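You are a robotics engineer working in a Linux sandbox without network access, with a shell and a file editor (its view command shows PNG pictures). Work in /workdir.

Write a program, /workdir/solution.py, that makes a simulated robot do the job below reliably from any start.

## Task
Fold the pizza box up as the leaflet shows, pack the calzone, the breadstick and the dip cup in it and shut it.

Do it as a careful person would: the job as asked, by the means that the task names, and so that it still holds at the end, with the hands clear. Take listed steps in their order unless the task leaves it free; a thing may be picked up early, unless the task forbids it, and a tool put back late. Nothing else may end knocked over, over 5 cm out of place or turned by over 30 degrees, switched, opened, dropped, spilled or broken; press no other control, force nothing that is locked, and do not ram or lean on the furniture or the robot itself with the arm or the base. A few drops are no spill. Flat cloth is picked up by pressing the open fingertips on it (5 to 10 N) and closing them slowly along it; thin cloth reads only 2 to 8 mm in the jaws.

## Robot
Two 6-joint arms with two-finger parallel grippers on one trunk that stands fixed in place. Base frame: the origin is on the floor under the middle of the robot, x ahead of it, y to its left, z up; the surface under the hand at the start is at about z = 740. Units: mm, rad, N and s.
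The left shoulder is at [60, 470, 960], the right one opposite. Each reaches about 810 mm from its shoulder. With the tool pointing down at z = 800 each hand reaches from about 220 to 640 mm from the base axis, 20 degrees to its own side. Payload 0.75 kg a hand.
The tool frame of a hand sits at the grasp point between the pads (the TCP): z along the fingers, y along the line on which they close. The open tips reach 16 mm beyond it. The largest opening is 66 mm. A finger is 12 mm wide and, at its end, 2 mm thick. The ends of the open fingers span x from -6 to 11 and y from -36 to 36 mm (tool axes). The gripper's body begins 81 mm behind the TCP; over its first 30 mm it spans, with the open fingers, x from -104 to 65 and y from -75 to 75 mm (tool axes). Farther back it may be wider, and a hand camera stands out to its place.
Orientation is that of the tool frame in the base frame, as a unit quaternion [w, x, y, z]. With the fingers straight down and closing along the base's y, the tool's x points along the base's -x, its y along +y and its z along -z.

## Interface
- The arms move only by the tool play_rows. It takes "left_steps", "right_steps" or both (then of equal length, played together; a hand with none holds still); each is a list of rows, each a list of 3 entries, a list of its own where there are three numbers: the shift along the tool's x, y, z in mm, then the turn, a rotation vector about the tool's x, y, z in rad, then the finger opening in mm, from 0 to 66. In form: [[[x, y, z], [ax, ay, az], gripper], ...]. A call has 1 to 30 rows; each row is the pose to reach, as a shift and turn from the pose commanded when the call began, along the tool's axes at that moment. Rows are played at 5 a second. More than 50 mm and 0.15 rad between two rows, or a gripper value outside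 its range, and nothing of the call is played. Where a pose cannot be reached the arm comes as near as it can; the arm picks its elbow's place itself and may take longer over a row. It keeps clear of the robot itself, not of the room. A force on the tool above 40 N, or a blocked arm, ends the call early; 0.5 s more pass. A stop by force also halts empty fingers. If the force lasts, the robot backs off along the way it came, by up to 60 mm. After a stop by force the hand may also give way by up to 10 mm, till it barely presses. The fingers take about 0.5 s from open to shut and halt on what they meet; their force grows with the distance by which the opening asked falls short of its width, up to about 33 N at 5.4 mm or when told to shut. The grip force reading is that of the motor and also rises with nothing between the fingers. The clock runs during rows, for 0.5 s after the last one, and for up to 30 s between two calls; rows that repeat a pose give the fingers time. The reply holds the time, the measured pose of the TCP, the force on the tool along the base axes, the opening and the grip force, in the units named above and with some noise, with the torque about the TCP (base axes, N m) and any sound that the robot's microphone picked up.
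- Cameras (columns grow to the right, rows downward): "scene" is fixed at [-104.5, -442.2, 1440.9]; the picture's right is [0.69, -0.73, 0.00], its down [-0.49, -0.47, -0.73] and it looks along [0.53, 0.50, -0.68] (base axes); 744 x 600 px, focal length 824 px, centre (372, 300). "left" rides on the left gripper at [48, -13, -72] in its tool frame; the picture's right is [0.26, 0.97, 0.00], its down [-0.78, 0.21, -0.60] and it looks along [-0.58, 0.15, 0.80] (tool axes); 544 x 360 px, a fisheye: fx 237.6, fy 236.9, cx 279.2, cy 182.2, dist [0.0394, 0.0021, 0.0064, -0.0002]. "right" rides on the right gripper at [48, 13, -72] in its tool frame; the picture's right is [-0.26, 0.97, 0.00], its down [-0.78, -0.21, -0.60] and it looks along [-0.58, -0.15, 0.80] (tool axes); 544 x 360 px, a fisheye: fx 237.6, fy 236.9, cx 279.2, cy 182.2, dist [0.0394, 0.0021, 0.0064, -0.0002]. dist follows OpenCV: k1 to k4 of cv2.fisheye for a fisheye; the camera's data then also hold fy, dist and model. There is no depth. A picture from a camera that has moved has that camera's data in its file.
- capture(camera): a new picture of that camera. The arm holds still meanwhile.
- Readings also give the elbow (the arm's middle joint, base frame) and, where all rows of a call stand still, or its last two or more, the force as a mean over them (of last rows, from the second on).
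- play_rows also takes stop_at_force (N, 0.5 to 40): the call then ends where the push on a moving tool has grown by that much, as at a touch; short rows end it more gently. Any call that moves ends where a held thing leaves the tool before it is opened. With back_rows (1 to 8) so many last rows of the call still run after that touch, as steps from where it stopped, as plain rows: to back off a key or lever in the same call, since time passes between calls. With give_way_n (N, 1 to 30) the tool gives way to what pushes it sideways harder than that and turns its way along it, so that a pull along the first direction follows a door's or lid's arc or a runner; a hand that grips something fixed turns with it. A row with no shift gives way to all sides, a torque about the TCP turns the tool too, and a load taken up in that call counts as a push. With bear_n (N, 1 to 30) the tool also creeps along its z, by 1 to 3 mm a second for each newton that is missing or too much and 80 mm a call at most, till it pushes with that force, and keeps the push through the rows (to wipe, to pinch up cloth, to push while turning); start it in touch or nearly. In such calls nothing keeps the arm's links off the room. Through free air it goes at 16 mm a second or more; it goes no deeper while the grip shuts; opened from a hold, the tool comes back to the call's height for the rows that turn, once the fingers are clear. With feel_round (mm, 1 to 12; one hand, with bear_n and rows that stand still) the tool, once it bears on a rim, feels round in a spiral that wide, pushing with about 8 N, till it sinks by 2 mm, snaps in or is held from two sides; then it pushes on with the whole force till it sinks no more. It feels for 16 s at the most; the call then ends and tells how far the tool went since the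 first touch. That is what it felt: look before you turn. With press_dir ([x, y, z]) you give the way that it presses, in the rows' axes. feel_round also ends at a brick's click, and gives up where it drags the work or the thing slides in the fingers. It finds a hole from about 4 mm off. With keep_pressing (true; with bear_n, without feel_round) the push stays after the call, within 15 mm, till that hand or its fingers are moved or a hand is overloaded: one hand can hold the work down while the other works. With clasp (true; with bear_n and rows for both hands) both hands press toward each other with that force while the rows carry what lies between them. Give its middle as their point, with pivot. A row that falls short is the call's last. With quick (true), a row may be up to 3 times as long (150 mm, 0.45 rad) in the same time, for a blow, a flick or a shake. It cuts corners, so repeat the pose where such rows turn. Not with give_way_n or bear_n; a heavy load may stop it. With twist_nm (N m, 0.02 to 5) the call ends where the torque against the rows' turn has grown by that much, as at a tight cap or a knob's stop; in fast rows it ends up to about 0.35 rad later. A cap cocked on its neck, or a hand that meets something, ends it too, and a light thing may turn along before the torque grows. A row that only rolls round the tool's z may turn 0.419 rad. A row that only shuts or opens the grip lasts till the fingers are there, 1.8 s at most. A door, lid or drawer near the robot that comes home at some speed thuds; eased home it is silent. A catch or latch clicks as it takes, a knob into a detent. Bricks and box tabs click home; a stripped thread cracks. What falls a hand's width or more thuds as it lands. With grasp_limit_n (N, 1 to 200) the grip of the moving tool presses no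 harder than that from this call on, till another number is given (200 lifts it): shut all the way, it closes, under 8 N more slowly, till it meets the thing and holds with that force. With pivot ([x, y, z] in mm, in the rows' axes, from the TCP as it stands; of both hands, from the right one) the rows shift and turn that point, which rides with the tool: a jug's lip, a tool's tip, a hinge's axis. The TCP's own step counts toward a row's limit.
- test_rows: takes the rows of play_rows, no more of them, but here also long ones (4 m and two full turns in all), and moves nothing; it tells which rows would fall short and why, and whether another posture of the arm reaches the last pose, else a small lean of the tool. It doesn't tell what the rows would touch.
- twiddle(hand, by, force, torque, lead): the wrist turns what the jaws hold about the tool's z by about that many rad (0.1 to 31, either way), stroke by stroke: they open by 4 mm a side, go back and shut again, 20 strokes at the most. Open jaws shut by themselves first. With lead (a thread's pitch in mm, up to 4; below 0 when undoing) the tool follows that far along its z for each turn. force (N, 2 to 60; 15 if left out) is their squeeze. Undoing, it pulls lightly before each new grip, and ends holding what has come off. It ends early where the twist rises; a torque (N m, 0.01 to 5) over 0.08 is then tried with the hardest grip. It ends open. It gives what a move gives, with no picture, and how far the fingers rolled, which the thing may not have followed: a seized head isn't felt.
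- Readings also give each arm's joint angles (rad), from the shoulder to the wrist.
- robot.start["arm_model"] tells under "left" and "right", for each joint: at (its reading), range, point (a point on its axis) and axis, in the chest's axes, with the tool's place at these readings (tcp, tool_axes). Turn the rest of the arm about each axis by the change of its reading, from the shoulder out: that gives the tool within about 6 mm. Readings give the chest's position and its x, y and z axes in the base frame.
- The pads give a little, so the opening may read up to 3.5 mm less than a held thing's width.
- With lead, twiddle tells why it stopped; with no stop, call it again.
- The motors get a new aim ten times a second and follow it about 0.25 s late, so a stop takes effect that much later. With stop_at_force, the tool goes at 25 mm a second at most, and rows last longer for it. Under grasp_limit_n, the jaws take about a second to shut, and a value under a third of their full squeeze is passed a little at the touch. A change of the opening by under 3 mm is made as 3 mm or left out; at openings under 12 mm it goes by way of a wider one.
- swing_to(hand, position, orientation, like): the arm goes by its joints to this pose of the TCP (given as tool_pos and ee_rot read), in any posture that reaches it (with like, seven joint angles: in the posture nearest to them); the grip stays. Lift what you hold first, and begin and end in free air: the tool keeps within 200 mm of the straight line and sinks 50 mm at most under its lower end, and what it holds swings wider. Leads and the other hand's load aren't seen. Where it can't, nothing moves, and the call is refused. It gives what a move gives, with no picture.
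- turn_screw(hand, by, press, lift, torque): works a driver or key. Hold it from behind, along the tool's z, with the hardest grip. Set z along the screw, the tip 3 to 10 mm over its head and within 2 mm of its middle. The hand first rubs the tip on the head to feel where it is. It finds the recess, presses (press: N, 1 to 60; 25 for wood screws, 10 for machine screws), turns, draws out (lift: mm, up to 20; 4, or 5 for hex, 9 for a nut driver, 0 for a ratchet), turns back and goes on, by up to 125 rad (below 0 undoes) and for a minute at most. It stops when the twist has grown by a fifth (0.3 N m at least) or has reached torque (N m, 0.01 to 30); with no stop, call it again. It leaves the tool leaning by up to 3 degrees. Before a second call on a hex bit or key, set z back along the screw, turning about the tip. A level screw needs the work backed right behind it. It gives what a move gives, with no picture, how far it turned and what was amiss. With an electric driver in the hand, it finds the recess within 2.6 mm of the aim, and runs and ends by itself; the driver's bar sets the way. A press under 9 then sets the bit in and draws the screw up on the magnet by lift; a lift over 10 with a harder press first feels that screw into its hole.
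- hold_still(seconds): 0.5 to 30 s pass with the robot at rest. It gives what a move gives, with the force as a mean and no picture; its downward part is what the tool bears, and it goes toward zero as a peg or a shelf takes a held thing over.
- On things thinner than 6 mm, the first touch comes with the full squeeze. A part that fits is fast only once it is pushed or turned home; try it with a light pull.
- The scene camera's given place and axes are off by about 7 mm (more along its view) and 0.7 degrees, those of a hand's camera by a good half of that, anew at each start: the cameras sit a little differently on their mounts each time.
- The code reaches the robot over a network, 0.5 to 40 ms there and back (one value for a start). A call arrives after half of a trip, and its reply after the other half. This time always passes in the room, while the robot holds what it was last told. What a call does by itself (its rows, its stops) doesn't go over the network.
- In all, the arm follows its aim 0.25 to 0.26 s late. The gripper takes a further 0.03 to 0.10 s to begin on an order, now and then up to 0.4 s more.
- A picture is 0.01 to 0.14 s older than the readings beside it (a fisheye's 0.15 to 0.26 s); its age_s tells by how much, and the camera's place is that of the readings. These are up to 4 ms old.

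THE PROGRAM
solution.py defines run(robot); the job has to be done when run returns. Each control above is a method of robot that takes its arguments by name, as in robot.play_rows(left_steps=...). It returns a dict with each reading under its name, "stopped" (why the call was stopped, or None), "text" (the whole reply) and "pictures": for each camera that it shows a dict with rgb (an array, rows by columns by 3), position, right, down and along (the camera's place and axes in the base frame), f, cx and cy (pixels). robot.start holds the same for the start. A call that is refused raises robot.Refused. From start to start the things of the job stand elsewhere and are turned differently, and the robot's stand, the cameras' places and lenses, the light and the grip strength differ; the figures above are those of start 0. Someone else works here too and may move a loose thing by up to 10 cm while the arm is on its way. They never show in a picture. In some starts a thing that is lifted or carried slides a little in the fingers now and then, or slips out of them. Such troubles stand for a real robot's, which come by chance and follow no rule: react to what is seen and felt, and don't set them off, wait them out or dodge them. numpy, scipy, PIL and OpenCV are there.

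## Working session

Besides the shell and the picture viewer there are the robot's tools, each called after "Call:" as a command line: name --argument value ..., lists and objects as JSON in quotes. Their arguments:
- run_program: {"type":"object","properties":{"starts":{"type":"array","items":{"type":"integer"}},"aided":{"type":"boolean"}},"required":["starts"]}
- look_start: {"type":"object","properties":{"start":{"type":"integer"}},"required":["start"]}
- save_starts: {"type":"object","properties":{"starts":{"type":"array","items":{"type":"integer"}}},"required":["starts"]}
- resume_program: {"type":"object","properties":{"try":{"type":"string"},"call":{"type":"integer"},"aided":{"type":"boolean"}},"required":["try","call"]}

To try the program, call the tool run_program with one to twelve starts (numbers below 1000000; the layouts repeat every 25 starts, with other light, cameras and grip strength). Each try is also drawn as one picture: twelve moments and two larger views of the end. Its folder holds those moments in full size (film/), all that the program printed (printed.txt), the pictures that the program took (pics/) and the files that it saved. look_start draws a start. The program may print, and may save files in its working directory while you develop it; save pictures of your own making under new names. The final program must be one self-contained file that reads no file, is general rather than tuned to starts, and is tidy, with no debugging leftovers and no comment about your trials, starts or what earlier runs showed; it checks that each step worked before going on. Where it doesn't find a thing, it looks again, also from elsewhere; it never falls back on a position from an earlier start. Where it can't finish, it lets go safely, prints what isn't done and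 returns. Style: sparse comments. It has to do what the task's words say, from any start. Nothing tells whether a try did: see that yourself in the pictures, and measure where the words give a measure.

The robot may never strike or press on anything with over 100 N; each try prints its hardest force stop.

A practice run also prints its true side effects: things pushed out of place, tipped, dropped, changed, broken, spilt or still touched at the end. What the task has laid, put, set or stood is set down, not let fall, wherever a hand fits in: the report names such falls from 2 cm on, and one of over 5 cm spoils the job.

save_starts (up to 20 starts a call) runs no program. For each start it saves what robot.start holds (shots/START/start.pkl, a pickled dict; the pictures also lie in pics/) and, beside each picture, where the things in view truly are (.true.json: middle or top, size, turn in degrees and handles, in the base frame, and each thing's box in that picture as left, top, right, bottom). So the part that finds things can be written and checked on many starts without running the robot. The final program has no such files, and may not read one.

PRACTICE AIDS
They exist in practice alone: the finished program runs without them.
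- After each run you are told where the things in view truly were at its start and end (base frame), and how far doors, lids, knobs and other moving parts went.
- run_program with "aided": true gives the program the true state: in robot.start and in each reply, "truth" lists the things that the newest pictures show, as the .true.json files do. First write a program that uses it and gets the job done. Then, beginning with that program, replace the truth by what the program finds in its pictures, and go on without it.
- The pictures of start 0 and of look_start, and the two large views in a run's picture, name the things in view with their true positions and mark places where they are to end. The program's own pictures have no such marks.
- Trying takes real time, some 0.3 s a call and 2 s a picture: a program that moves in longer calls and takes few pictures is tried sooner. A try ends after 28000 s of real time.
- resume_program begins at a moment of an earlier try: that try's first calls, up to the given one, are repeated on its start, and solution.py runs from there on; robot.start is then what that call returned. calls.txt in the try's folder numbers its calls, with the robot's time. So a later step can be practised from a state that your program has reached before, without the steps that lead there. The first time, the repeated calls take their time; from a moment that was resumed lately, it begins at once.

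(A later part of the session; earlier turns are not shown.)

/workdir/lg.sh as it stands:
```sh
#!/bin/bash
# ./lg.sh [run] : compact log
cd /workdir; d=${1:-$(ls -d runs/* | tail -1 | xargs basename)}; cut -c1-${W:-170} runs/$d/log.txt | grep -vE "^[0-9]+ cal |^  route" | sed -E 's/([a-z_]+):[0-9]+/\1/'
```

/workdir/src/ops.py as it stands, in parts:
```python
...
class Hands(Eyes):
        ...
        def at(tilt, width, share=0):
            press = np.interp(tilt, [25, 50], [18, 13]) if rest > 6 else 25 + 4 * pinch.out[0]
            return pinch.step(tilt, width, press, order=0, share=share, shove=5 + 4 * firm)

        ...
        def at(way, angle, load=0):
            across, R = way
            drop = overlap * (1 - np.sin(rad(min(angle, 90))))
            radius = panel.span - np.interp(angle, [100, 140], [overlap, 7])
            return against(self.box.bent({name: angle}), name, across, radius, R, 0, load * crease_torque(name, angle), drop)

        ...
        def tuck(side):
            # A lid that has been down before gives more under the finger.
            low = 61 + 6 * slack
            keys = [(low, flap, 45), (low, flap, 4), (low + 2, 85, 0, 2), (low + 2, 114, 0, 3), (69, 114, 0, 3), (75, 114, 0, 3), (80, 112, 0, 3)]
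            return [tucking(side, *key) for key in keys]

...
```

Call:
run_program --starts '[339,347,346,340,334,330]' --aided true

```text
start 339: the program ran to its end; ended at 1303 s after 583 calls; force stops 2, the hardest at 42 N; side effects: none; picture: runs/109_start339/film.png
truly, at the start (base frame, mm): pizza box middle [453.0, 111.0, 741.0], turned -16.0 degrees; calzone middle [544.0, -257.0, 761.0], turned -88.0 degrees; pizza box inside top [453.0, 113.0, 743.0], turned -16.0 degrees; breadstick middle [628.0, -264.0, 760.0], turned -101.0 degrees; dip cup middle [708.0, -271.0, 762.0], turned -85.0 degrees; pizza box left side middle [345.0, 141.0, 741.0], turned to 0.0 degrees (shut 90.0, open 0.0); pizza box left front ear middle [313.0, 28.0, 741.0], turned to -0.0 degrees (shut 90.0, open 0.0); pizza box left back ear middle [376.0, 254.0, 741.0], turned to 0.0 degrees (shut 90.0, open 0.0); pizza box front wall middle [421.0, -2.0, 741.0], turned to -0.0 degrees (shut 90.0, open 0.0); pizza box wall top middle [413.0, -29.0, 741.0], turned to -0.0 degrees (shut 90.0, open 0.0); pizza box back wall middle [484.0, 224.0, 741.0], turned to -0.0 degrees (shut 90.0, open 0.0); pizza box inner wall middle [406.0, -57.0, 741.0], turned to 0.0 degrees (shut 90.0, open 0.0); pizza box right side middle [561.0, 81.0, 741.0], turned to 0.0 degrees (shut 90.0, open 0.0); serving board middle [628.0, -264.0, 745.0], turned -95.0 degrees; pizza box right front ear middle [529.0, -32.0, 741.0], turned to -0.0 degrees (shut 90.0, open 0.0); pizza box left lid wing middle [417.0, 363.0, 741.0], turned to 0.0 degrees (shut 90.0, open 0.0)
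truly, at the end (base frame, mm): pizza box middle [374.0, 90.0, 741.0], turned 0.0 degrees; pizza box back wall middle [373.0, 182.0, 767.0], turned to 87.6 degrees (shut 90.0, open 0.0); pizza box lid middle [374.0, 97.0, 791.0], turned to 93.2 degrees (shut 90.0, open 0.0); pizza box left lid wing middle [292.0, 93.0, 771.0], turned to 90.2 degrees (shut 90.0, open 0.0); pizza box left side middle [287.0, 89.0, 767.0], turned to 89.4 degrees (shut 90.0, open 0.0); serving board middle [628.0, -264.0, 745.0], turned -95.0 degrees; pizza box right side middle [461.0, 90.0, 767.0], turned to 89.4 degrees (shut 90.0, open 0.0)
truly, parts that move: pizza box left side turns from 90 (shut) to 0 (open) degrees: 0 at the start, 0 to 162.5 on the way, 89.4 at the end; pizza box left front ear turns from 90 (shut) to 0 (open) degrees: -0 at the start, -78.1 to 149 on the way, 89.6 at the end; pizza box left back ear turns from 90 (shut) to 0 (open) degrees: 0 at the start, -78.3 to 143.5 on the way, 89.5 at the end; pizza box front wall turns from 90 (shut) to 0 (open) degrees: -0 at the start, -5.7 to 90.5 on the way, 89.4 at the end; pizza box wall top turns from 90 (shut) to 0 (open) degrees: -0 at the start, -0.2 to 96.8 on the way, 91.4 at the end; pizza box back wall turns from 90 (shut) to 0 (open) degrees: -0 at the start, -1.9 to 90.5 on the way, 87.6 at the end; pizza box inner wall turns from 90 (shut) to 0 (open) degrees: 0 at the start, 0 to 104 on the way, 87.8 at the end; pizza box right side turns from 90 (shut) to 0 (open) degrees: 0 at the start, 0 to 162.6 on the way, 89.4 at the end
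cal 14 misfit 3.5 d=[8,1] 0  edge 288.0
!! 158 fold the near side a move was cut short
!! 184 fold the far side a move was cut short
ALL DONE
583 calls 2129 s @=374,90,0 fr=89 to=91 in=88 ba=88 li=93 fl=86 ns=89 nfe=90 nbe=90 nw=90 fs=89 ffe=90 fbe=90 fw=88 cal=[342,61,754,-88,0] bre=[412,92,753,-89,0] dip=[347,142,756,-6,0] ser=[628,-264,745,-95,0]

start 347: the program ran to its end; ended at 2765 s after 1123 calls; force stops 0; side effects: none; picture: runs/109_start347/film.png
truly, at the start (base frame, mm): pizza box middle [489.0, 179.0, 741.0], turned 12.0 degrees; calzone middle [532.0, -199.0, 761.0], turned -77.0 degrees; pizza box inside top [488.0, 181.0, 743.0], turned 12.0 degrees; breadstick middle [616.0, -189.0, 760.0], turned -90.0 degrees; dip cup middle [695.0, -181.0, 762.0], turned -74.0 degrees; pizza box left side middle [379.0, 156.0, 741.0], turned to 0.0 degrees (shut 90.0, open 0.0); pizza box left front ear middle [403.0, 41.0, 741.0], turned to -0.0 degrees (shut 90.0, open 0.0); pizza box left back ear middle [355.0, 270.0, 741.0], turned to 0.0 degrees (shut 90.0, open 0.0); pizza box front wall middle [513.0, 64.0, 741.0], turned to -0.0 degrees (shut 90.0, open 0.0); pizza box wall top middle [518.0, 36.0, 741.0], turned to -0.0 degrees (shut 90.0, open 0.0); pizza box back wall middle [465.0, 294.0, 741.0], turned to -0.0 degrees (shut 90.0, open 0.0); pizza box inner wall middle [524.0, 8.0, 741.0], turned to 0.0 degrees (shut 90.0, open 0.0); pizza box left lid wing middle [341.0, 386.0, 741.0], turned to 0.0 degrees (shut 90.0, open 0.0); pizza box right side middle [598.0, 202.0, 741.0], turned to 0.0 degrees (shut 90.0, open 0.0); pizza box right front ear middle [622.0, 87.0, 741.0], turned to -0.0 degrees (shut 90.0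, open 0.0); pizza box lid middle [442.0, 403.0, 741.0], turned to 0.0 degrees (shut 90.0, open 0.0)
truly, at the end (base frame, mm): pizza box middle [440.0, 35.0, 741.0], turned 1.0 degrees; calzone middle [413.0, 14.0, 754.0], turned -88.0 degrees; pizza box inside top [440.0, 37.0, 743.0], turned 1.0 degrees; breadstick middle [487.0, 51.0, 753.0], turned -87.0 degrees; pizza box lid middle [439.0, 129.0, 864.0], turned to 56.4 degrees (shut 90.0, open 0.0); pizza box left lid wing middle [357.0, 108.0, 861.0], turned to 88.0 degrees (shut 90.0, open 0.0); pizza box lid flap middle [440.0, 83.0, 958.0], turned to 35.6 degrees (shut 90.0, open 0.0); pizza box right back ear middle [497.0, 125.0, 767.0], turned to 86.8 degrees (shut 90.0, open 0.0); pizza box left side middle [354.0, 34.0, 767.0], turned to 89.9 degrees (shut 90.0, open 0.0); pizza box right side middle [527.0, 36.0, 767.0], turned to 89.3 degrees (shut 90.0, open 0.0); pizza box wall top middle [442.0, -54.0, 793.0], turned to 89.9 degrees (shut 90.0, open 0.0); pizza box inner wall middle [441.0, -50.0, 767.0], turned to 89.3 degrees (shut 90.0, open 0.0); pizza box front wall middle [442.0, -57.0, 767.0], turned to 89.4 degrees (shut 90.0, open 0.0); leaflet middle [786.0, 198.0, 873.0], turned -92.0 degrees; serving board middle [616.0, -190.0, 745.0], turned -84.0 degrees
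truly, parts that move: pizza box left side turns from 90 (shut) to 0 (open) degrees: 0 at the start, 0 to 163 on the way, 89.9 at the end; pizza box left front ear turns from 90 (shut) to 0 (open) degrees: -0 at the start, -78.8 to 150.5 on the way, 89.6 at the end; pizza box left back ear turns from 90 (shut) to 0 (open) degrees: 0 at the start, -78.8 to 148.5 on the way, 87.3 at the end; pizza box front wall turns from 90 (shut) to 0 (open) degrees: -0 at the start, -7 to 90.5 on the way, 89.4 at the end; pizza box wall top turns from 90 (shut) to 0 (open) degrees: -0 at the start, -0.3 to 97.3 on the way, 89.9 at the end; pizza box back wall turns from 90 (shut) to 0 (open) degrees: -0 at the start, -1.9 to 90.5 on the way, 52.7 at the end; pizza box inner wall turns from 90 (shut) to 0 (open) degrees: 0 at the start, 0 to 110.4 on the way, 89.3 at the end; pizza box left lid wing turns from 90 (shut) to 0 (open) degrees: 0 at the start, 0 to 172 on the way, 88 at the end
cal 14 misfit 4.6 d=[5,5] 0  edge 336.0
!! 573 shut the lid the lid does not sink, so its flap is outside
!! 618 shut the lid a move was cut short
!! 646 shut the lid the lid does not sink, so its flap is outside
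!! 689 shut the lid the lid does not sink, so its flap is outside
!! 740 shut the lid a move was cut short
!! 770 shut the lid the lid does not sink, so its flap is outside
!! 819 shut the lid the lid does not sink, so its flap is outside
!! 858 shut the lid the lid does not sink, so its flap is outside
!! 901 shut the lid the lid does not sink, so its flap is outside
!! 965 shut the lid the lid does not sink, so its flap is outside
!! 1008 shut the lid the lid does not sink, so its flap is outside
!! 1069 shut the lid the lid does not sink, so its flap is outside
!! 1117 shut the lid the lid does not sink, so its flap is outside
STUCK in shutting the lid 
1123 calls 4321 s @=440,35,1 fr=89 to=90 in=89 ba=53 li=56 fl=36 ns=90 nfe=90 nbe=87 nw=88 fs=89 ffe=90 fbe=87 fw=88 cal=[413,14,754,-88,0] bre=[487,51,753,-87,0] dip=[417,95,755,4,0] ser=[616,-190,745,-84,0]

start 346: the program ran to its end; ended at 1390 s after 619 calls; force stops 0; side effects: none; picture: runs/109_start346/film.png
truly, at the start (base frame, mm): pizza box middle [436.0, 244.0, 741.0], turned -33.0 degrees; calzone middle [571.0, -77.0, 761.0], turned 101.0 degrees; pizza box inside top [437.0, 246.0, 743.0], turned -33.0 degrees; breadstick middle [486.0, -83.0, 760.0], turned 88.0 degrees; dip cup middle [407.0, -88.0, 762.0], turned 104.0 degrees; pizza box left side middle [342.0, 306.0, 741.0], turned to 0.0 degrees (shut 90.0, open 0.0); pizza box left front ear middle [277.0, 208.0, 741.0], turned to -0.0 degrees (shut 90.0, open 0.0); pizza box front wall middle [371.0, 146.0, 741.0], turned to -0.0 degrees (shut 90.0, open 0.0); pizza box wall top middle [355.0, 122.0, 741.0], turned to -0.0 degrees (shut 90.0, open 0.0); pizza box left back ear middle [406.0, 403.0, 741.0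], turned to 0.0 degrees (shut 90.0, open 0.0); pizza box back wall middle [500.0, 342.0, 741.0], turned to -0.0 degrees (shut 90.0, open 0.0); pizza box inner wall middle [340.0, 98.0, 741.0], turned to 0.0 degrees (shut 90.0, open 0.0); pizza box right side middle [529.0, 183.0, 741.0], turned to 0.0 degrees (shut 90.0, open 0.0); pizza box right front ear middle [465.0, 85.0, 741.0], turned to -0.0 degrees (shut 90.0, open 0.0); pizza box right back ear middle [593.0, 280.0, 741.0], turned to 0.0 degrees (shut 90.0, open 0.0); pizza box lid middle [562.0, 436.0, 741.0], turned to 0.0 degrees (shut 90.0, open 0.0)
truly, at the end (base frame, mm): pizza box back wall middle [387.0, 186.0, 767.0], turned to 87.6 degrees (shut 90.0, open 0.0); pizza box lid middle [387.0, 100.0, 790.0], turned to 93.9 degrees (shut 90.0, open 0.0); pizza box left lid wing middle [305.0, 97.0, 770.0], turned to 89.1 degrees (shut 90.0, open 0.0); pizza box left side middle [301.0, 93.0, 767.0], turned to 89.5 degrees (shut 90.0, open 0.0); pizza box right lid wing middle [470.0, 97.0, 770.0], turned to 88.0 degrees (shut 90.0, open 0.0); pizza box right side middle [474.0, 93.0, 767.0], turned to 89.5 degrees (shut 90.0, open 0.0); scrap tray middle [420.0, 810.0, 751.0], turned -90.0 degrees; serving board middle [486.0, -83.0, 745.0], turned 94.0 degrees
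truly, parts that move: pizza box left side turns from 90 (shut) to 0 (open) degrees: 0 at the start, 0 to 163.4 on the way, 89.5 at the end; pizza box left front ear turns from 90 (shut) to 0 (open) degrees: -0 at the start, -78.8 to 140.7 on the way, 89.6 at the end; pizza box front wall turns from 90 (shut) to 0 (open) degrees: -0 at the start, -5.1 to 90.5 on the way, 89.4 at the end; pizza box wall top turns from 90 (shut) to 0 (open) degrees: -0 at the start, -0.1 to 97.1 on the way, 91.3 at the end; pizza box left back ear turns from 90 (shut) to 0 (open) degrees: 0 at the start, -78.8 to 142 on the way, 89.5 at the end; pizza box back wall turns from 90 (shut) to 0 (open) degrees: -0 at the start, -1.9 to 90.5 on the way, 87.6 at the end; pizza box inner wall turns from 90 (shut) to 0 (open) degrees: 0 at the start, 0 to 110 on the way, 87.9 at the end; pizza box right side turns from 90 (shut) to 0 (open) degrees: 0 at the start, 0 to 162.4 on the way, 89.5 at the end
cal 14 misfit 4.2 d=[-4,2] -1  edge 272.0
!! 242 crease the wall's top the right arm finds no way to crease the wall's top
!! 365 fold the far wing the finger slid off the edge
ALL DONE
619 calls 2208 s @=387,93,0 fr=89 to=91 in=88 ba=88 li=94 fl=86 ns=90 nfe=90 nbe=90 nw=89 fs=90 ffe=90 fbe=90 fw=88 cal=[357,68,754,91,0] bre=[429,97,753,90,0] dip=[362,145,756,111,0] ser=[486,-83,745,94,0]

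start 340: the program ran to its end; ended at 1380 s after 615 calls; force stops 0; side effects: none; picture: runs/109_start340/film.png
truly, at the start (base frame, mm): pizza box middle [442.0, 237.0, 741.0], turned 43.0 degrees; calzone middle [391.0, -105.0, 761.0], turned -103.0 degrees; pizza box inside top [441.0, 239.0, 743.0], turned 43.0 degrees; breadstick middle [471.0, -133.0, 760.0], turned -116.0 degrees; dip cup middle [546.0, -160.0, 762.0], turned -100.0 degrees; pizza box left side middle [360.0, 160.0, 741.0], turned to 0.0 degrees (shut 90.0, open 0.0); serving board middle [471.0, -133.0, 745.0], turned -110.0 degrees; pizza box left back ear middle [280.0, 245.0, 741.0], turned to 0.0 degrees (shut 90.0, open 0.0); pizza box left front ear middle [441.0, 75.0, 741.0], turned to -0.0 degrees (shut 90.0, open 0.0); pizza box back wall middle [361.0, 322.0, 741.0], turned to -0.0 degrees (shut 90.0, open 0.0); pizza box front wall middle [523.0, 152.0, 741.0], turned to -0.0 degrees (shut 90.0, open 0.0); pizza box wall top middle [542.0, 131.0, 741.0], turned to -0.0 degrees (shut 90.0, open 0.0); pizza box right side middle [523.0, 314.0, 741.0], turned to 0.0 degrees (shut 90.0, open 0.0); pizza box inner wall middle [562.0, 111.0, 741.0], turned to 0.0 degrees (shut 90.0, open 0.0); pizza box right back ear middle [443.0, 399.0, 741.0], turned to 0.0 degrees (shut 90.0, open 0.0); pizza box left lid wing middle [208.0, 336.0, 741.0], turned to 0.0 degrees (shut 90.0, open 0.0)
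truly, at the end (base frame, mm): pizza box middle [376.0, 87.0, 741.0], turned -1.0 degrees; pizza box left back ear middle [319.0, 177.0, 767.0], turned to 89.4 degrees (shut 90.0, open 0.0); pizza box back wall middle [377.0, 180.0, 767.0], turned to 87.6 degrees (shut 90.0, open 0.0); pizza box lid middle [376.0, 94.0, 791.0], turned to 93.5 degrees (shut 90.0, open 0.0); pizza box left lid wing middle [293.0, 93.0, 771.0], turned to 88.9 degrees (shut 90.0, open 0.0); pizza box left side middle [289.0, 89.0, 767.0], turned to 89.5 degrees (shut 90.0, open 0.0); serving board middle [471.0, -133.0, 745.0], turned -109.0 degrees; pizza box right side middle [462.0, 86.0, 767.0], turned to 89.4 degrees (shut 90.0, open 0.0); leaflet middle [732.0, 265.0, 873.0], turned -86.0 degrees
truly, parts that move: pizza box left side turns from 90 (shut) to 0 (open) degrees: 0 at the start, 0 to 163.3 on the way, 89.5 at the end; pizza box left back ear turns from 90 (shut) to 0 (open) degrees: 0 at the start, -78.8 to 141.9 on the way, 89.4 at the end; pizza box left front ear turns from 90 (shut) to 0 (open) degrees: -0 at the start, -78.8 to 144 on the way, 89.6 at the end; pizza box back wall turns from 90 (shut) to 0 (open) degrees: -0 at the start, -1.9 to 90.5 on the way, 87.6 at the end; pizza box front wall turns from 90 (shut) to 0 (open) degrees: -0 at the start, -5.9 to 90.5 on the way, 89.4 at the end; pizza box wall top turns from 90 (shut) to 0 (open) degrees: -0 at the start, -0.3 to 97.2 on the way, 85.7 at the end; pizza box right side turns from 90 (shut) to 0 (open) degrees: 0 at the start, 0 to 162.2 on the way, 89.4 at the end; pizza box inner wall turns from 90 (shut) to 0 (open) degrees: 0 at the start, 0 to 110.2 on the way, 93.4 at the end
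cal 14 misfit 4.4 d=[2,8] 1  edge 184.0
!! 372 fold the far wing the finger slid over the edge
!! 537 pack the calzone the calzone slipped out
ALL DONE
615 calls 2105 s @=376,87,-1 fr=89 to=86 in=93 ba=88 li=94 fl=86 ns=90 nfe=90 nbe=89 nw=89 fs=89 ffe=90 fbe=90 fw=88 cal=[349,62,754,-88,0] bre=[420,89,753,-91,0] dip=[354,137,756,-30,0] ser=[471,-133,745,-109,0]

start 334: the program ran to its end; ended at 1367 s after 619 calls; force stops 0; side effects: none; picture: runs/109_start334/film.png
truly, at the start (base frame, mm): pizza box middle [389.0, 76.0, 741.0], turned 35.0 degrees; calzone middle [311.0, -232.0, 761.0], turned -89.0 degrees; pizza box inside top [388.0, 77.0, 743.0], turned 35.0 degrees; breadstick middle [395.0, -241.0, 760.0], turned -102.0 degrees; dip cup middle [475.0, -250.0, 762.0], turned -86.0 degrees; pizza box left side middle [297.0, 11.0, 741.0], turned to 0.0 degrees (shut 90.0, open 0.0); pizza box back wall middle [322.0, 172.0, 741.0], turned to -0.0 degrees (shut 90.0, open 0.0); pizza box left back ear middle [230.0, 107.0, 741.0], turned to 0.0 degrees (shut 90.0, open 0.0); pizza box front wall middle [456.0, -20.0, 741.0], turned to -0.0 degrees (shut 90.0, open 0.0); pizza box left front ear middle [365.0, -85.0, 741.0], turned to -0.0 degrees (shut 90.0, open 0.0); pizza box wall top middle [473.0, -44.0, 741.0], turned to -0.0 degrees (shut 90.0, open 0.0); pizza box right side middle [481.0, 140.0, 741.0], turned to -0.0 degrees (shut 90.0, open 0.0); pizza box inner wall middle [489.0, -67.0, 741.0], turned to 0.0 degrees (shut 90.0, open 0.0); pizza box right back ear middle [414.0, 236.0, 741.0], turned to 0.0 degrees (shut 90.0, open 0.0); pizza box right front ear middle [548.0, 44.0, 741.0], turned to -0.0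 degrees (shut 90.0, open 0.0); serving board middle [395.0, -241.0, 745.0], turned -96.0 degrees
truly, at the end (base frame, mm): scrap tray middle [321.0, 639.0, 751.0], turned -87.0 degrees; serving board middle [395.0, -241.0, 745.0], turned -96.0 degrees; pizza box back wall middle [374.0, 186.0, 767.0], turned to 87.6 degrees (shut 90.0, open 0.0); pizza box right back ear middle [433.0, 182.0, 767.0], turned to 89.4 degrees (shut 90.0, open 0.0); pizza box lid middle [375.0, 100.0, 790.0], turned to 93.7 degrees (shut 90.0, open 0.0); pizza box left side middle [288.0, 93.0, 767.0], turned to 89.5 degrees (shut 90.0, open 0.0); pizza box right lid wing middle [457.0, 98.0, 770.0], turned to 88.6 degrees (shut 90.0, open 0.0); pizza box right side middle [461.0, 94.0, 767.0], turned to 89.5 degrees (shut 90.0, open 0.0)
truly, parts that move: pizza box left side turns from 90 (shut) to 0 (open) degrees: 0 at the start, 0 to 163.3 on the way, 89.5 at the end; pizza box back wall turns from 90 (shut) to 0 (open) degrees: -0 at the start, -1.9 to 90.5 on the way, 87.6 at the end; pizza box left back ear turns from 90 (shut) to 0 (open) degrees: 0 at the start, -78.8 to 142.4 on the way, 89.5 at the end; pizza box front wall turns from 90 (shut) to 0 (open) degrees: -0 at the start, -6.3 to 90.5 on the way, 89.4 at the end; pizza box left front ear turns from 90 (shut) to 0 (open) degrees: -0 at the start, -78.8 to 143.4 on the way, 89.6 at the end; pizza box wall top turns from 90 (shut) to 0 (open) degrees: -0 at the start, -0.1 to 96.9 on the way, 90.1 at the end; pizza box right side turns from 90 (shut) to 0 (open) degrees: -0 at the start, -0 to 162.8 on the way, 89.5 at the end; pizza box inner wall turns from 90 (shut) to 0 (open) degrees: 0 at the start, 0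 to 110.7 on the way, 89.1 at the end
cal 14 misfit 2.9 d=[7,-2] -0  edge 184.0
!! 107 fold the far side the finger slid off the edge
!! 216 fold the far front ear the left arm finds no way to turn the far front ear in
!! 322 fold the near wing the finger slid off the edge
!! 385 fold the far wing the finger slid off the edge
ALL DONE
619 calls 2146 s @=375,93,0 fr=89 to=90 in=89 ba=88 li=94 fl=86 ns=90 nfe=90 nbe=90 nw=89 fs=90 ffe=90 fbe=89 fw=89 cal=[345,67,754,-89,0] bre=[417,94,753,-90,0] dip=[350,141,756,-104,0] ser=[395,-241,745,-96,0]

start 330: the program ran to its end; ended at 1461 s after 677 calls; force stops 2, the hardest at 40 N; side effects: none; picture: runs/109_start330/film.png
truly, at the start (base frame, mm): pizza box middle [321.0, 192.0, 741.0], turned 21.0 degrees; calzone middle [613.0, -174.0, 761.0], turned 83.0 degrees; pizza box inside top [321.0, 193.0, 743.0], turned 21.0 degrees; breadstick middle [530.0, -153.0, 760.0], turned 70.0 degrees; dip cup middle [453.0, -133.0, 762.0], turned 86.0 degrees; pizza box front wall middle [364.0, 82.0, 741.0], turned to -0.0 degrees (shut 90.0, open 0.0); pizza box wall top middle [374.0, 56.0, 741.0], turned to -0.0 degrees (shut 90.0, open 0.0); pizza box left side middle [217.0, 151.0, 741.0], turned to 0.0 degrees (shut 90.0, open 0.0); pizza box left front ear middle [259.0, 42.0, 741.0], turned to -0.0 degrees (shut 90.0, open 0.0); pizza box inner wall middle [384.0, 29.0, 741.0], turned to -0.0 degrees (shut 90.0, open 0.0); pizza box right side middle [426.0, 232.0, 741.0], turned to 0.0 degrees (shut 90.0, open 0.0); pizza box right front ear middle [468.0, 123.0, 741.0], turned to -0.0 degrees (shut 90.0, open 0.0); pizza box back wall middle [279.0, 301.0, 741.0], turned to -0.0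 degrees (shut 90.0, open 0.0); serving board middle [530.0, -153.0, 745.0], turned 76.0 degrees; pizza box left back ear middle [174.0, 260.0, 741.0], turned to 0.0 degrees (shut 90.0, open 0.0); pizza box right back ear middle [383.0, 341.0, 741.0], turned to 0.0 degrees (shut 90.0, open 0.0)
truly, at the end (base frame, mm): pizza box back wall middle [374.0, 180.0, 767.0], turned to 87.6 degrees (shut 90.0, open 0.0); pizza box right back ear middle [432.0, 179.0, 767.0], turned to 89.4 degrees (shut 90.0, open 0.0); scrap tray middle [320.0, 760.0, 751.0], turned -90.0 degrees; pizza box lid middle [378.0, 95.0, 792.0], turned to 93.0 degrees (shut 90.0, open 0.0); pizza box left lid wing middle [296.0, 87.0, 772.0], turned to 88.7 degrees (shut 90.0, open 0.0); pizza box left side middle [292.0, 83.0, 767.0], turned to 89.4 degrees (shut 90.0, open 0.0); serving board middle [530.0, -153.0, 745.0], turned 76.0 degrees; pizza box right lid wing middle [461.0, 96.0, 772.0], turned to 88.4 degrees (shut 90.0, open 0.0); pizza box right side middle [465.0, 92.0, 767.0], turned to 89.4 degrees (shut 90.0, open 0.0)
truly, parts that move: pizza box front wall turns from 90 (shut) to 0 (open) degrees: -0 at the start, -3.3 to 90.5 on the way, 89.4 at the end; pizza box wall top turns from 90 (shut) to 0 (open) degrees: -0 at the start, -0.2 to 95.4 on the way, 91.1 at the end; pizza box left side turns from 90 (shut) to 0 (open) degrees: 0 at the start, 0 to 163.3 on the way, 89.4 at the end; pizza box left front ear turns from 90 (shut) to 0 (open) degrees: -0 at the start, -78.8 to 143.6 on the way, 89.6 at the end; pizza box inner wall turns from 90 (shut) to 0 (open) degrees: -0 at the start, -0 to 100.1 on the way, 88.1 at the end; pizza box right side turns from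 90 (shut) to 0 (open) degrees: 0 at the start, 0 to 159.6 on the way, 89.4 at the end; pizza box right front ear turns from 90 (shut) to 0 (open) degrees: -0 at the start, -63.8 to 142.7 on the way, 89.6 at the end; pizza box back wall turns from 90 (shut) to 0 (open) degrees: -0 at the start, -1.8 to 90.5 on the way, 87.6 at the end
cal 14 misfit 4.7 d=[1,-1] -0  edge 176.0
!! 120 fold the far side a move was cut short
!! 139 fold the far side a move was cut short
!! 350 fold the near wing the finger slid off the edge
!! 409 fold the far wing the finger slid off the edge
!! 428 fold the far wing the finger slid off the edge
!! 453 fold the far wing the finger slid off the edge
ALL DONE
677 calls 2329 s @=379,88,3 fr=89 to=91 in=88 ba=88 li=93 fl=87 ns=89 nfe=90 nbe=89 nw=89 fs=89 ffe=90 fbe=89 fw=88 cal=[349,58,754,94,0] bre=[420,92,753,93,0] dip=[349,136,756,21,0] ser=[530,-153,745,76,0]
```

```bash
cd /workdir
W=160 ./lg.sh 109_start347 | awk '/###### 8/{f=1} f' | sed -E 's/ (cal|bre|dip)=\[[^]]*\]?//g' | grep -v plan | head -75; ./lg.sh 109_start347 | grep -E "fl=" | awk 'NR<=14' | cut -c1-130
```

```text
###### 8 shutting the lid call 508
512 inspect l 250/261 s6 d=[8,4] 0 ba=34/35 li=11/10
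== shut the lid call 512 t 1775
514 glance r 51/55 s0 d=[7,2] 0 
  515 press_front R e[0,-1,2] F[-7,-5,3] w30.0/0 
  516 press_front R e[1,-1,-1] F[1,0,14] w30.0/0 
  520 shut L e[1,5,-4] F[-6,7,5] w65.4/0 fr=90 ba=90 li=63 nbe=90 fbe=90
  521 shut R e[2,3,1] F[8,5,-5] w30.0/0 @=428,43,0 fr=89 li=62
  523 shut R e[0,-1,1] F[-7,-5,2] w0.0/26 L e[-5,-5,-3] F[-4,4,3] w65.5/0 @=424,37,0 li=63
  524 shut R e[1,-2,-1] F[-6,-9,3] w0.0/26 L e[-5,-5,-3] F[-6,5,3] w65.8/1 @=425,37,0 ba=85 li=73 fl=60 nbe=89 fbe=89
  525 shut R e[8,-7,1] F[-7,-13,4] w0.0/25 L e[-1,0,-4] F[-4,7,3] w65.9/1 @=430,42,1 fl=74
  526 shut R e[9,-5,4] F[2,-5,7] w0.0/26 L e[-1,0,-3] F[-6,7,6] w65.8/1 @=430,43,1 ba=86 li=77 fl=82 fw=89 di
  527 shut R e[9,-3,14] F[0,-9,13] w0.0/25 L e[0,1,-1] F[-6,8,9] w65.8/0 @=431,44,1 li=80 fl=78
  528 shut R e[12,1,28] F[-8,-16,23] w0.0/25 L e[2,3,3] F[-11,13,13] w65.9/1 @=433,45,2
  529 shut L e[2,3,5] F[-11,13,20] w66.0/2 
  530 shut R e[0,-2,-1] F[8,6,-5] w0.0/26 @=432,41,1 ba=89 li=88 fl=36 nbe=90 fbe=90
  531 shut L e[1,0,-1] F[-4,3,10] w65.0/3 ba=90 li=87 fl=37
  532 shut R e[0,-2,0] F[0,1,-6] w0.0/26 
  534 press_lid R e[-1,2,3] F[1,1,8] w0.0/26 ba=89 li=89 fl=17 nw=89
  535 press_lid L e[2,-1,1] F[0,-1,-5] w64.2/0 fr=90 fl=15
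  536 press_lid R e[0,1,2] F[9,5,-4] w0.0/26 fr=89 ba=66 li=57 fl=38 nbe=88 fbe=88
542 inspect l 88/124 s4 d=[8,20] 0 ba=74/52 li=33/54 fl=90/38
542 inspect l 93/168 s5 d=[7,23] 2 ba=78/52 li=36/54 fl=91/38
545 inspect l 143/179 s5 d=[9,19] 1 ba=80/52 li=22/54 fl=67/38
545 inspect l 119/243 s10 d=[7,16] 5 ba=78/52 li=38/54 fl=82/38
547 inspect l 207/297 s3 d=[10,18] 0 ba=84/52 li=18/54 fl=75/38
551 inspect l 157/248 s6 d=[6,-2] -1 ba=55/52 li=48/54 fl=57/38
551 inspect l 144/250 s5 d=[6,-1] -1 ba=54/52 li=50/54 fl=52/38
553 inspect l 233/328 s2 d=[8,4] -0 ba=69/52 li=32/54 fl=44/38
553 inspect l 240/333 s2 d=[8,4] -0 ba=69/52 li=33/54 fl=39/38
555 inspect l 263/345 s2 d=[8,5] 1 ba=67/52 li=36/54 fl=53/38
== shut the lid call 555 t 1961
557 glance r 36/39 s7 d=[7,3] 0 ba=67/52 li=36/54 fl=53/38
  558 press_front R e[-3,-2,1] F[-6,-5,3] w30.0/0 ba=52 li=54 nbe=87 fbe=87
  559 press_front R e[-2,-1,-1] F[-5,-4,15] w29.9/0 fr=90
  562 shut L e[-1,2,-3] F[-11,9,8] w64.8/2 ba=90 li=64 fl=43 nbe=90 fbe=90
  563 shut R e[0,1,3] F[8,5,-4] w30.0/0 @=434,39,1 fr=89 to=90 ba=89 li=65 fl=42
  565 shut R e[-1,0,1] F[-7,-6,1] w0.0/26 L e[-2,-6,-2] F[0,1,4] w64.3/0 @=432,32,1 ba=88 li=66
  566 shut R e[1,0,0] F[-7,-7,3] w0.0/26 L e[-2,-6,-2] F[-1,2,3] w64.3/0 @=432,31,1 ba=85 li=74 fl=43 nbe=89 fbe=89
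  567 shut R e[6,-5,3] F[-8,-12,4] w0.0/26 L e[1,-2,-3] F[-3,4,3] w64.4/1 @=437,35,3 ba=86 li=75
  568 shut R e[6,-3,5] F[2,-4,5] w0.0/26 L e[1,-1,-3] F[-3,5,6] w64.4/0 @=437,37,3 li=79
  569 shut R e[4,-2,4] F[2,-4,5] w0.0/26 L e[1,1,-4] F[-3,6,4] w64.6/1 @=436,39,2 ba=87 li=85
  570 shut R e[4,-2,5] F[0,-5,6] w0.0/26 L e[2,1,-3] F[-1,4,5] w64.3/0 @=436,40,2 li=89 fl=38 fw=88
  571 shut L e[2,1,-3] F[1,2,5] w64.6/1 fl=36
  572 shut R e[2,1,0] F[9,6,-4] w0.0/26 @=435,39,2 li=90 fl=28
  573 shut L e[0,0,0] F[0,2,11] w62.8/7 fr=90
!! Again the lid does not sink, so its flap is outside
  574 back_off R e[0,0,1] F[-7,-5,3] w14.0/0 fl=27
  575 back_off R e[-1,2,1] F[8,6,-3] w14.0/0 nw=88
  576 back_off L e[1,-1,1] F[-6,4,3] w65.6/0 @=436,38,2 ba=88 li=87 fl=36 nbe=90 fbe=90
  577 back_off L e[-1,0,0] F[9,-3,-4] w65.6/0 fr=89 ba=52 li=56 nbe=87 fbe=87
583 inspect l 138/206 s4 d=[7,19] 0 ba=76/52 li=34/56 fl=90/36
583 inspect l 136/208 s4 d=[7,20] -0 ba=77/52 li=33/56 fl=90/36
586 inspect l 185/245 s9 d=[8,18] 0 ba=74/52 li=35/56 fl=90/36
586 inspect l 173/428 s81 d=[10,-18] 1 ba=72/52 li=41/56 fl=71/36
588 inspect l 222/289 s8 d=[10,16] -0 ba=84/52 li=18/56 fl=79/36
592 inspect l 134/239 s5 d=[5,-2] -2 ba=53/52 li=53/56 fl=52/36
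592 inspect l 136/237 s7 d=[5,-4] -2 ba=54/52 li=51/56 fl=58/36
594 inspect l 238/323 s2 d=[7,4] -1 ba=65/52 li=40/56 fl=82/36
594 inspect l 234/320 s3 d=[7,4] -1 ba=71/52 li=32/56 fl=41/36
596 inspect l 242/339 s3 d=[9,6] -0 ba=68/52 li=37/56 fl=54/36
596 inspect l 247/350 s2 d=[9,6] -0 ba=68/52 li=37/56 fl=54/36
598 inspect l 273/361 s2 d=[9,5] -0 ba=60/52 li=48/56 fl=37/36
== shut the lid call 598 t 2140
600 glance r 56/79 s1 d=[6,2] -0 li=47/56
  601 press_front R e[-3,-1,3] F[-6,-5,2] w30.0/0 
  602 press_front R e[-1,-1,0] F[-4,-2,16] w30.0/0 
  605 shut L e[0,2,-4] F[-8,8,4] w65.8/1 fr=90 ba=90 li=66 nbe=90 fbe=90
  606 shut R e[2,-1,1] F[9,5,-5] w30.0/0 @=436,36,1 fr=89 ba=89
  608 shut R e[-1,-2,-2] F[-7,-6,3] w0.0/25 L e[-2,-3,-3] F[-6,6,3] w65.8/1 @=436,32,1 ba=88 li=73 fbe=89 dip=
  609 shut R e[-1,1,2] F[-7,-6,3] w0.0/25 L e[-3,-3,-3] F[-4,5,4] w65.8/0 ba=86 li=78 fl=38 nbe=89
  610 shut R e[5,-3,4] F[-8,-11,5] w0.0/25 L e[-1,-1,-4] F[-5,6,4] w65.9/2 @=439,34,2 li=80
  611 shut R e[5,-3,4] F[-8,-12,5] w0.0/26 L e[-1,-1,-4] F[-3,7,4] w65.8/0 
  612 shut R e[6,-3,5] F[3,-4,5] w0.0/25 L e[0,-1,-3] F[-1,4,6] w65.8/0 @=440,35,3 ba=87 li=84
  613 shut R e[6,-2,5] F[2,-3,4] w0.0/26 L e[1,0,-4] F[-2,4,5] w65.8/1 @=440,36,3 li=89
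  364 bite L e[0,0,0] F[-4,6,28] w48.4/13 fl=2
  365 bite L e[0,0,0] F[-5,7,26] w48.2/12 fl=6
  366 bite L e[0,0,1] F[-7,9,29] w46.8/12 fl=30
  367 bite L e[-2,-8,0] F[2,-1,3] w30.1/0 @=439,44,1 fl=11
  370 bite L e[-1,-5,0] F[-4,3,19] w43.1/9 @=440,41,0 fl=12
  372 bite L e[0,0,3] F[-8,10,24] w38.9/12 fl=64
  373 bite L e[0,0,1] F[3,2,10] w38.8/12 fl=40
  374 bite L e[1,-4,1] F[5,-3,11] w42.2/0 @=440,39,0 fl=30
  375 bite L e[0,-3,0] F[8,-3,9] w59.5/1 fl=29
  378 bite L e[-1,-3,3] F[-7,8,25] w33.2/12 fl=81
  379 bite L e[0,-3,3] F[1,1,13] w30.7/11 fl=58
  380 bite L e[0,-4,2] F[-2,0,14] w36.2/5 @=440,36,0 fl=48
  381 bite L e[1,-7,0] F[8,-5,8] w59.9/1 fl=38
  383 bite L e[1,-15,0] F[0,-2,18] w13.9/5 @=440,38,0 fl=68
```

```bash
cd /workdir && cat > tuck.py <<'P'
import glob,re,sys
rows=[]
for f in sorted(sum([glob.glob(p+'/log.txt') for p in sys.argv[1:]],[])):
    st={};out=[];rest=None;n=0
    for l in open(f):
        if l.startswith('== shut'):
            n+=1
            if n>1: break
            rest=st.get('fl')
        if re.match(r'\s+\d+ \w+:\d+ [LR] e',l):
            for k,v in re.findall(r' (@|ba|li|fl)=([-\d,]+)',l): st[k]=eval(v)
            m=re.match(r'\s+\d+ shut:\d+ R e(\[.*?\]) F(\[.*?\]).* L e',l)
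            if m: out.append((st['ba']+st['li'],st['fl'],eval(m[1]),st.get('@')))
    if len(out)<6: continue
    rows.append((out[2][1],f"{f.split('/')[1]:13s} rest {rest} x{out[0][3][0]} "+' '.join(f'{t}/{fl}' for t,fl,_,_ in out[:6])+f" e3 {out[2][2]} e6 {out[5][2]} shove {out[5][3][0]-out[0][3][0]},{out[5][3][1]-out[0][3][1]}".replace(', ',',')))
for _,r in sorted(rows): print(r)
P
python3 tuck.py 'runs/09[1-5]*' 'runs/100*' 'runs/109*'
```

```text
109_start347  rest 57 x424 153/57 158/60 158/74 163/82 166/78 166/78 e3 [8,-7,1] e6 [12,1,28] shove 9,8
094_start222  rest 54 x431 152/54 156/66 157/84 157/100 163/108 167/109 e3 [7,-7,1] e6 [3,0,3] shove 5,2
100_start324  rest 59 x378 151/59 155/72 156/89 158/99 164/105 170/108 e3 [4,-2,4] e6 [3,1,3] shove 2,1
094_start216  rest 63 x382 153/63 157/70 158/90 159/105 164/110 170/113 e3 [8,-5,2] e6 [5,0,4] shove 5,2
095_start218  rest 61 x380 154/61 156/71 157/93 159/105 165/109 170/109 e3 [4,-4,1] e6 [3,0,3] shove 3,1
091_start21   rest 55 x386 152/55 154/76 155/95 157/104 162/109 167/110 e3 [4,-4,2] e6 [1,1,4] shove 2,0
095_start211  rest 60 x382 152/60 154/77 156/95 158/106 164/111 168/112 e3 [6,-4,2] e6 [2,1,4] shove 1,1
095_start224  rest 60 x379 152/60 155/78 155/95 157/106 164/112 168/112 e3 [5,-3,3] e6 [3,1,2] shove 2,-1
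091_start29   rest 62 x380 152/62 155/81 156/96 159/106 164/111 170/110 e3 [6,-3,2] e6 [3,0,3] shove 2,0
094_start206  rest 55 x374 151/55 154/76 155/96 158/103 163/108 168/109 e3 [8,-2,2] e6 [4,1,3] shove 3,1
091_start30   rest 60 x381 152/60 155/77 155/97 158/106 163/113 167/112 e3 [5,-4,2] e6 [2,1,5] shove 3,0
095_start207  rest 64 x378 152/64 155/80 156/97 158/109 164/115 168/114 e3 [7,-3,3] e6 [3,2,4] shove 2,0
094_start202  rest 55 x387 151/55 155/73 156/98 157/108 163/112 168/110 e3 [6,-5,2] e6 [2,-1,3] shove 2,0
094_start213  rest 74 x383 155/73 156/78 157/98 161/110 166/115 172/112 e3 [6,-5,0] e6 [4,-2,3] shove 3,1
100_start311  rest 56 x386 152/56 156/72 156/98 158/109 164/112 170/112 e3 [8,-5,1] e6 [5,0,3] shove 2,1
100_start323  rest 60 x389 152/60 154/84 156/99 158/108 163/112 168/114 e3 [6,-5,2] e6 [3,0,4] shove 1,0
109_start330  rest 65 x379 151/65 154/79 155/100 158/107 164/112 168/112 e3 [4,-3,1] e6 [1,2,4] shove 0,1
091_start26   rest 68 x387 154/68 156/81 156/101 159/114 165/117 170/117 e3 [5,-4,2] e6 [3,1,3] shove 2,0
100_start322  rest 62 x421 152/62 155/80 155/101 157/112 163/116 168/118 e3 [7,-6,1] e6 [4,0,4] shove 2,1
091_start39   rest 57 x370 152/57 155/78 155/102 158/110 164/113 170/113 e3 [5,-4,0] e6 [3,1,3] shove 1,1
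095_start208  rest 58 x370 152/58 155/77 155/103 158/111 164/116 168/116 e3 [6,-4,1] e6 [3,1,4] shove 2,0
094_start200  rest 62 x382 152/62 154/84 154/105 157/109 163/111 168/113 e3 [6,-4,1] e6 [2,2,3] shove 2,0
094_start221  rest 64 x381 152/64 155/82 155/105 159/112 164/112 168/113 e3 [5,-4,1] e6 [2,2,3] shove 1,0
109_start339  rest 60 x374 149/68 155/89 156/105 158/111 164/118 168/117 e3 [8,-6,-1] e6 [3,1,3] shove 0,6
109_start346  rest 68 x387 152/68 155/82 155/105 159/111 164/116 168/116 e3 [6,-4,1] e6 [2,2,5] shove 1,0
091_start49   rest 70 x379 153/70 155/85 155/106 158/110 165/112 170/113 e3 [4,-4,1] e6 [1,1,2] shove 1,0
095_start219  rest 62 x375 151/62 153/81 154/106 157/110 164/106 168/108 e3 [4,-3,0] e6 [2,2,4] shove 0,0
091_start23   rest 55 x390 150/55 155/85 153/108 156/114 162/116 166/117 e3 [7,-4,0] e6 [2,2,3] shove 0,2
094_start212  rest 60 x379 149/60 153/84 154/108 156/112 162/116 167/116 e3 [6,-3,2] e6 [0,2,3] shove 1,1
095_start215  rest 55 x379 150/55 154/88 153/108 156/115 162/117 166/117 e3 [5,-4,0] e6 [2,2,5] shove 0,0
095_start203  rest 62 x383 151/62 153/87 153/110 156/114 162/114 167/112 e3 [5,-3,2] e6 [1,3,3] shove 1,-1
109_start340  rest 60 x377 148/75 153/94 155/110 157/115 163/119 167/119 e3 [9,-6,1] e6 [3,0,4] shove -1,4
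091_start20   rest 65 x390 151/65 153/87 153/111 156/116 162/114 166/113 e3 [3,-3,1] e6 [0,3,4] shove 0,0
091_start45   rest 67 x383 152/67 154/84 155/112 158/115 164/116 167/115 e3 [6,-4,0] e6 [2,2,3] shove 1,1
094_start210  rest 59 x361 150/59 153/88 154/112 157/115 164/116 167/116 e3 [6,-4,1] e6 [2,1,4] shove 0,1
095_start214  rest 67 x382 153/67 155/88 156/112 159/117 164/117 168/116 e3 [6,-4,-1] e6 [1,2,4] shove 0,0
100_start316  rest 67 x385 152/67 154/85 153/112 157/115 163/118 167/118 e3 [5,-3,1] e6 [1,3,4] shove 1,-1
109_start334  rest 69 x375 151/69 154/87 154/115 158/117 163/120 167/119 e3 [5,-3,1] e6 [1,1,3] shove 0,1
094_start209  rest 68 x371 151/68 153/92 153/117 157/120 164/117 168/116 e3 [5,-3,2] e6 [1,1,3] shove 0,0
095_start217  rest 71 x376 151/71 154/90 154/118 157/119 164/117 168/118 e3 [5,-3,2] e6 [2,2,4] shove 0,1
091_start40   rest 68 x374 152/68 154/92 154/123 159/124 163/123 167/123 e3 [5,-3,1] e6 [1,3,5] shove 1,-2
```

```bash
cd /workdir
cat > t24.py <<'P'
import glob,re,numpy as np
R=[]
for f in sorted(sum([glob.glob('runs/'+p+'/log.txt') for p in ('08[0-8]*','09[1-5]*','100*','10[5-9]*')],[])):
    st={};k=99;n=0
    for l in open(f):
        if l.startswith('== shut'): k=0;n+=1
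        m=re.match(r'\d+ glance:\d+ r .* d=(\[.*?\])',l)
        if m: d=eval(m[1]); at=st.get('@')
        if re.match(r'\s+\d+ \w+:\d+ [LR] e',l):
            for a,v in re.findall(r' (@|ba|li|fl)=([-\d,]+)',l): st[a]=eval(v)
            m=re.match(r'\s+\d+ shut:\d+ R e(\[.*?\]) F(\[.*?\]).* L e(\[.*?\])',l)
            if m:
                k+=1
                if k==1 and at and 'ba' in st: R.append((n,st['ba']+st['li'],*eval(m[3])[1:],st['@'][1]-at[1],d[1]))
R=np.array(R,float)
for sel,name in ((R[:,0]==1,'first'),(R[:,0]>1,'redo'),(R[:,0]>0,'all')):
    r=R[sel]; A=np.c_[np.ones(len(r)),r[:,2:4]]
    c=np.linalg.lstsq(A,r[:,1],rcond=None)[0]
    print(name,len(r),'T',r[:,1].mean().round(1),r[:,1].std().round(1),'ey',r[:,2].mean().round(1),'ez',r[:,3].mean().round(1),'fit',c.round(2),'res',(r[:,1]-A@c).std().round(1),'slide',r[:,4].mean().round(1),r[:,4].std().round(1))
P
python3 t24.py
```

```text
first 66 T 151.8 1.2 ey -3.2 ez -1.3 fit [ 1.506e+02 -2.000e-02 -8.400e-01] res 0.9 slide -4.8 2.0
redo 16 T 158.4 2.9 ey -3.6 ez -3.0 fit [159.98   0.94  -0.58] res 2.7 slide -6.5 1.7
all 82 T 153.0 3.1 ey -3.3 ez -1.6 fit [149.89  -0.    -1.94] res 2.2 slide -5.2 2.0
```

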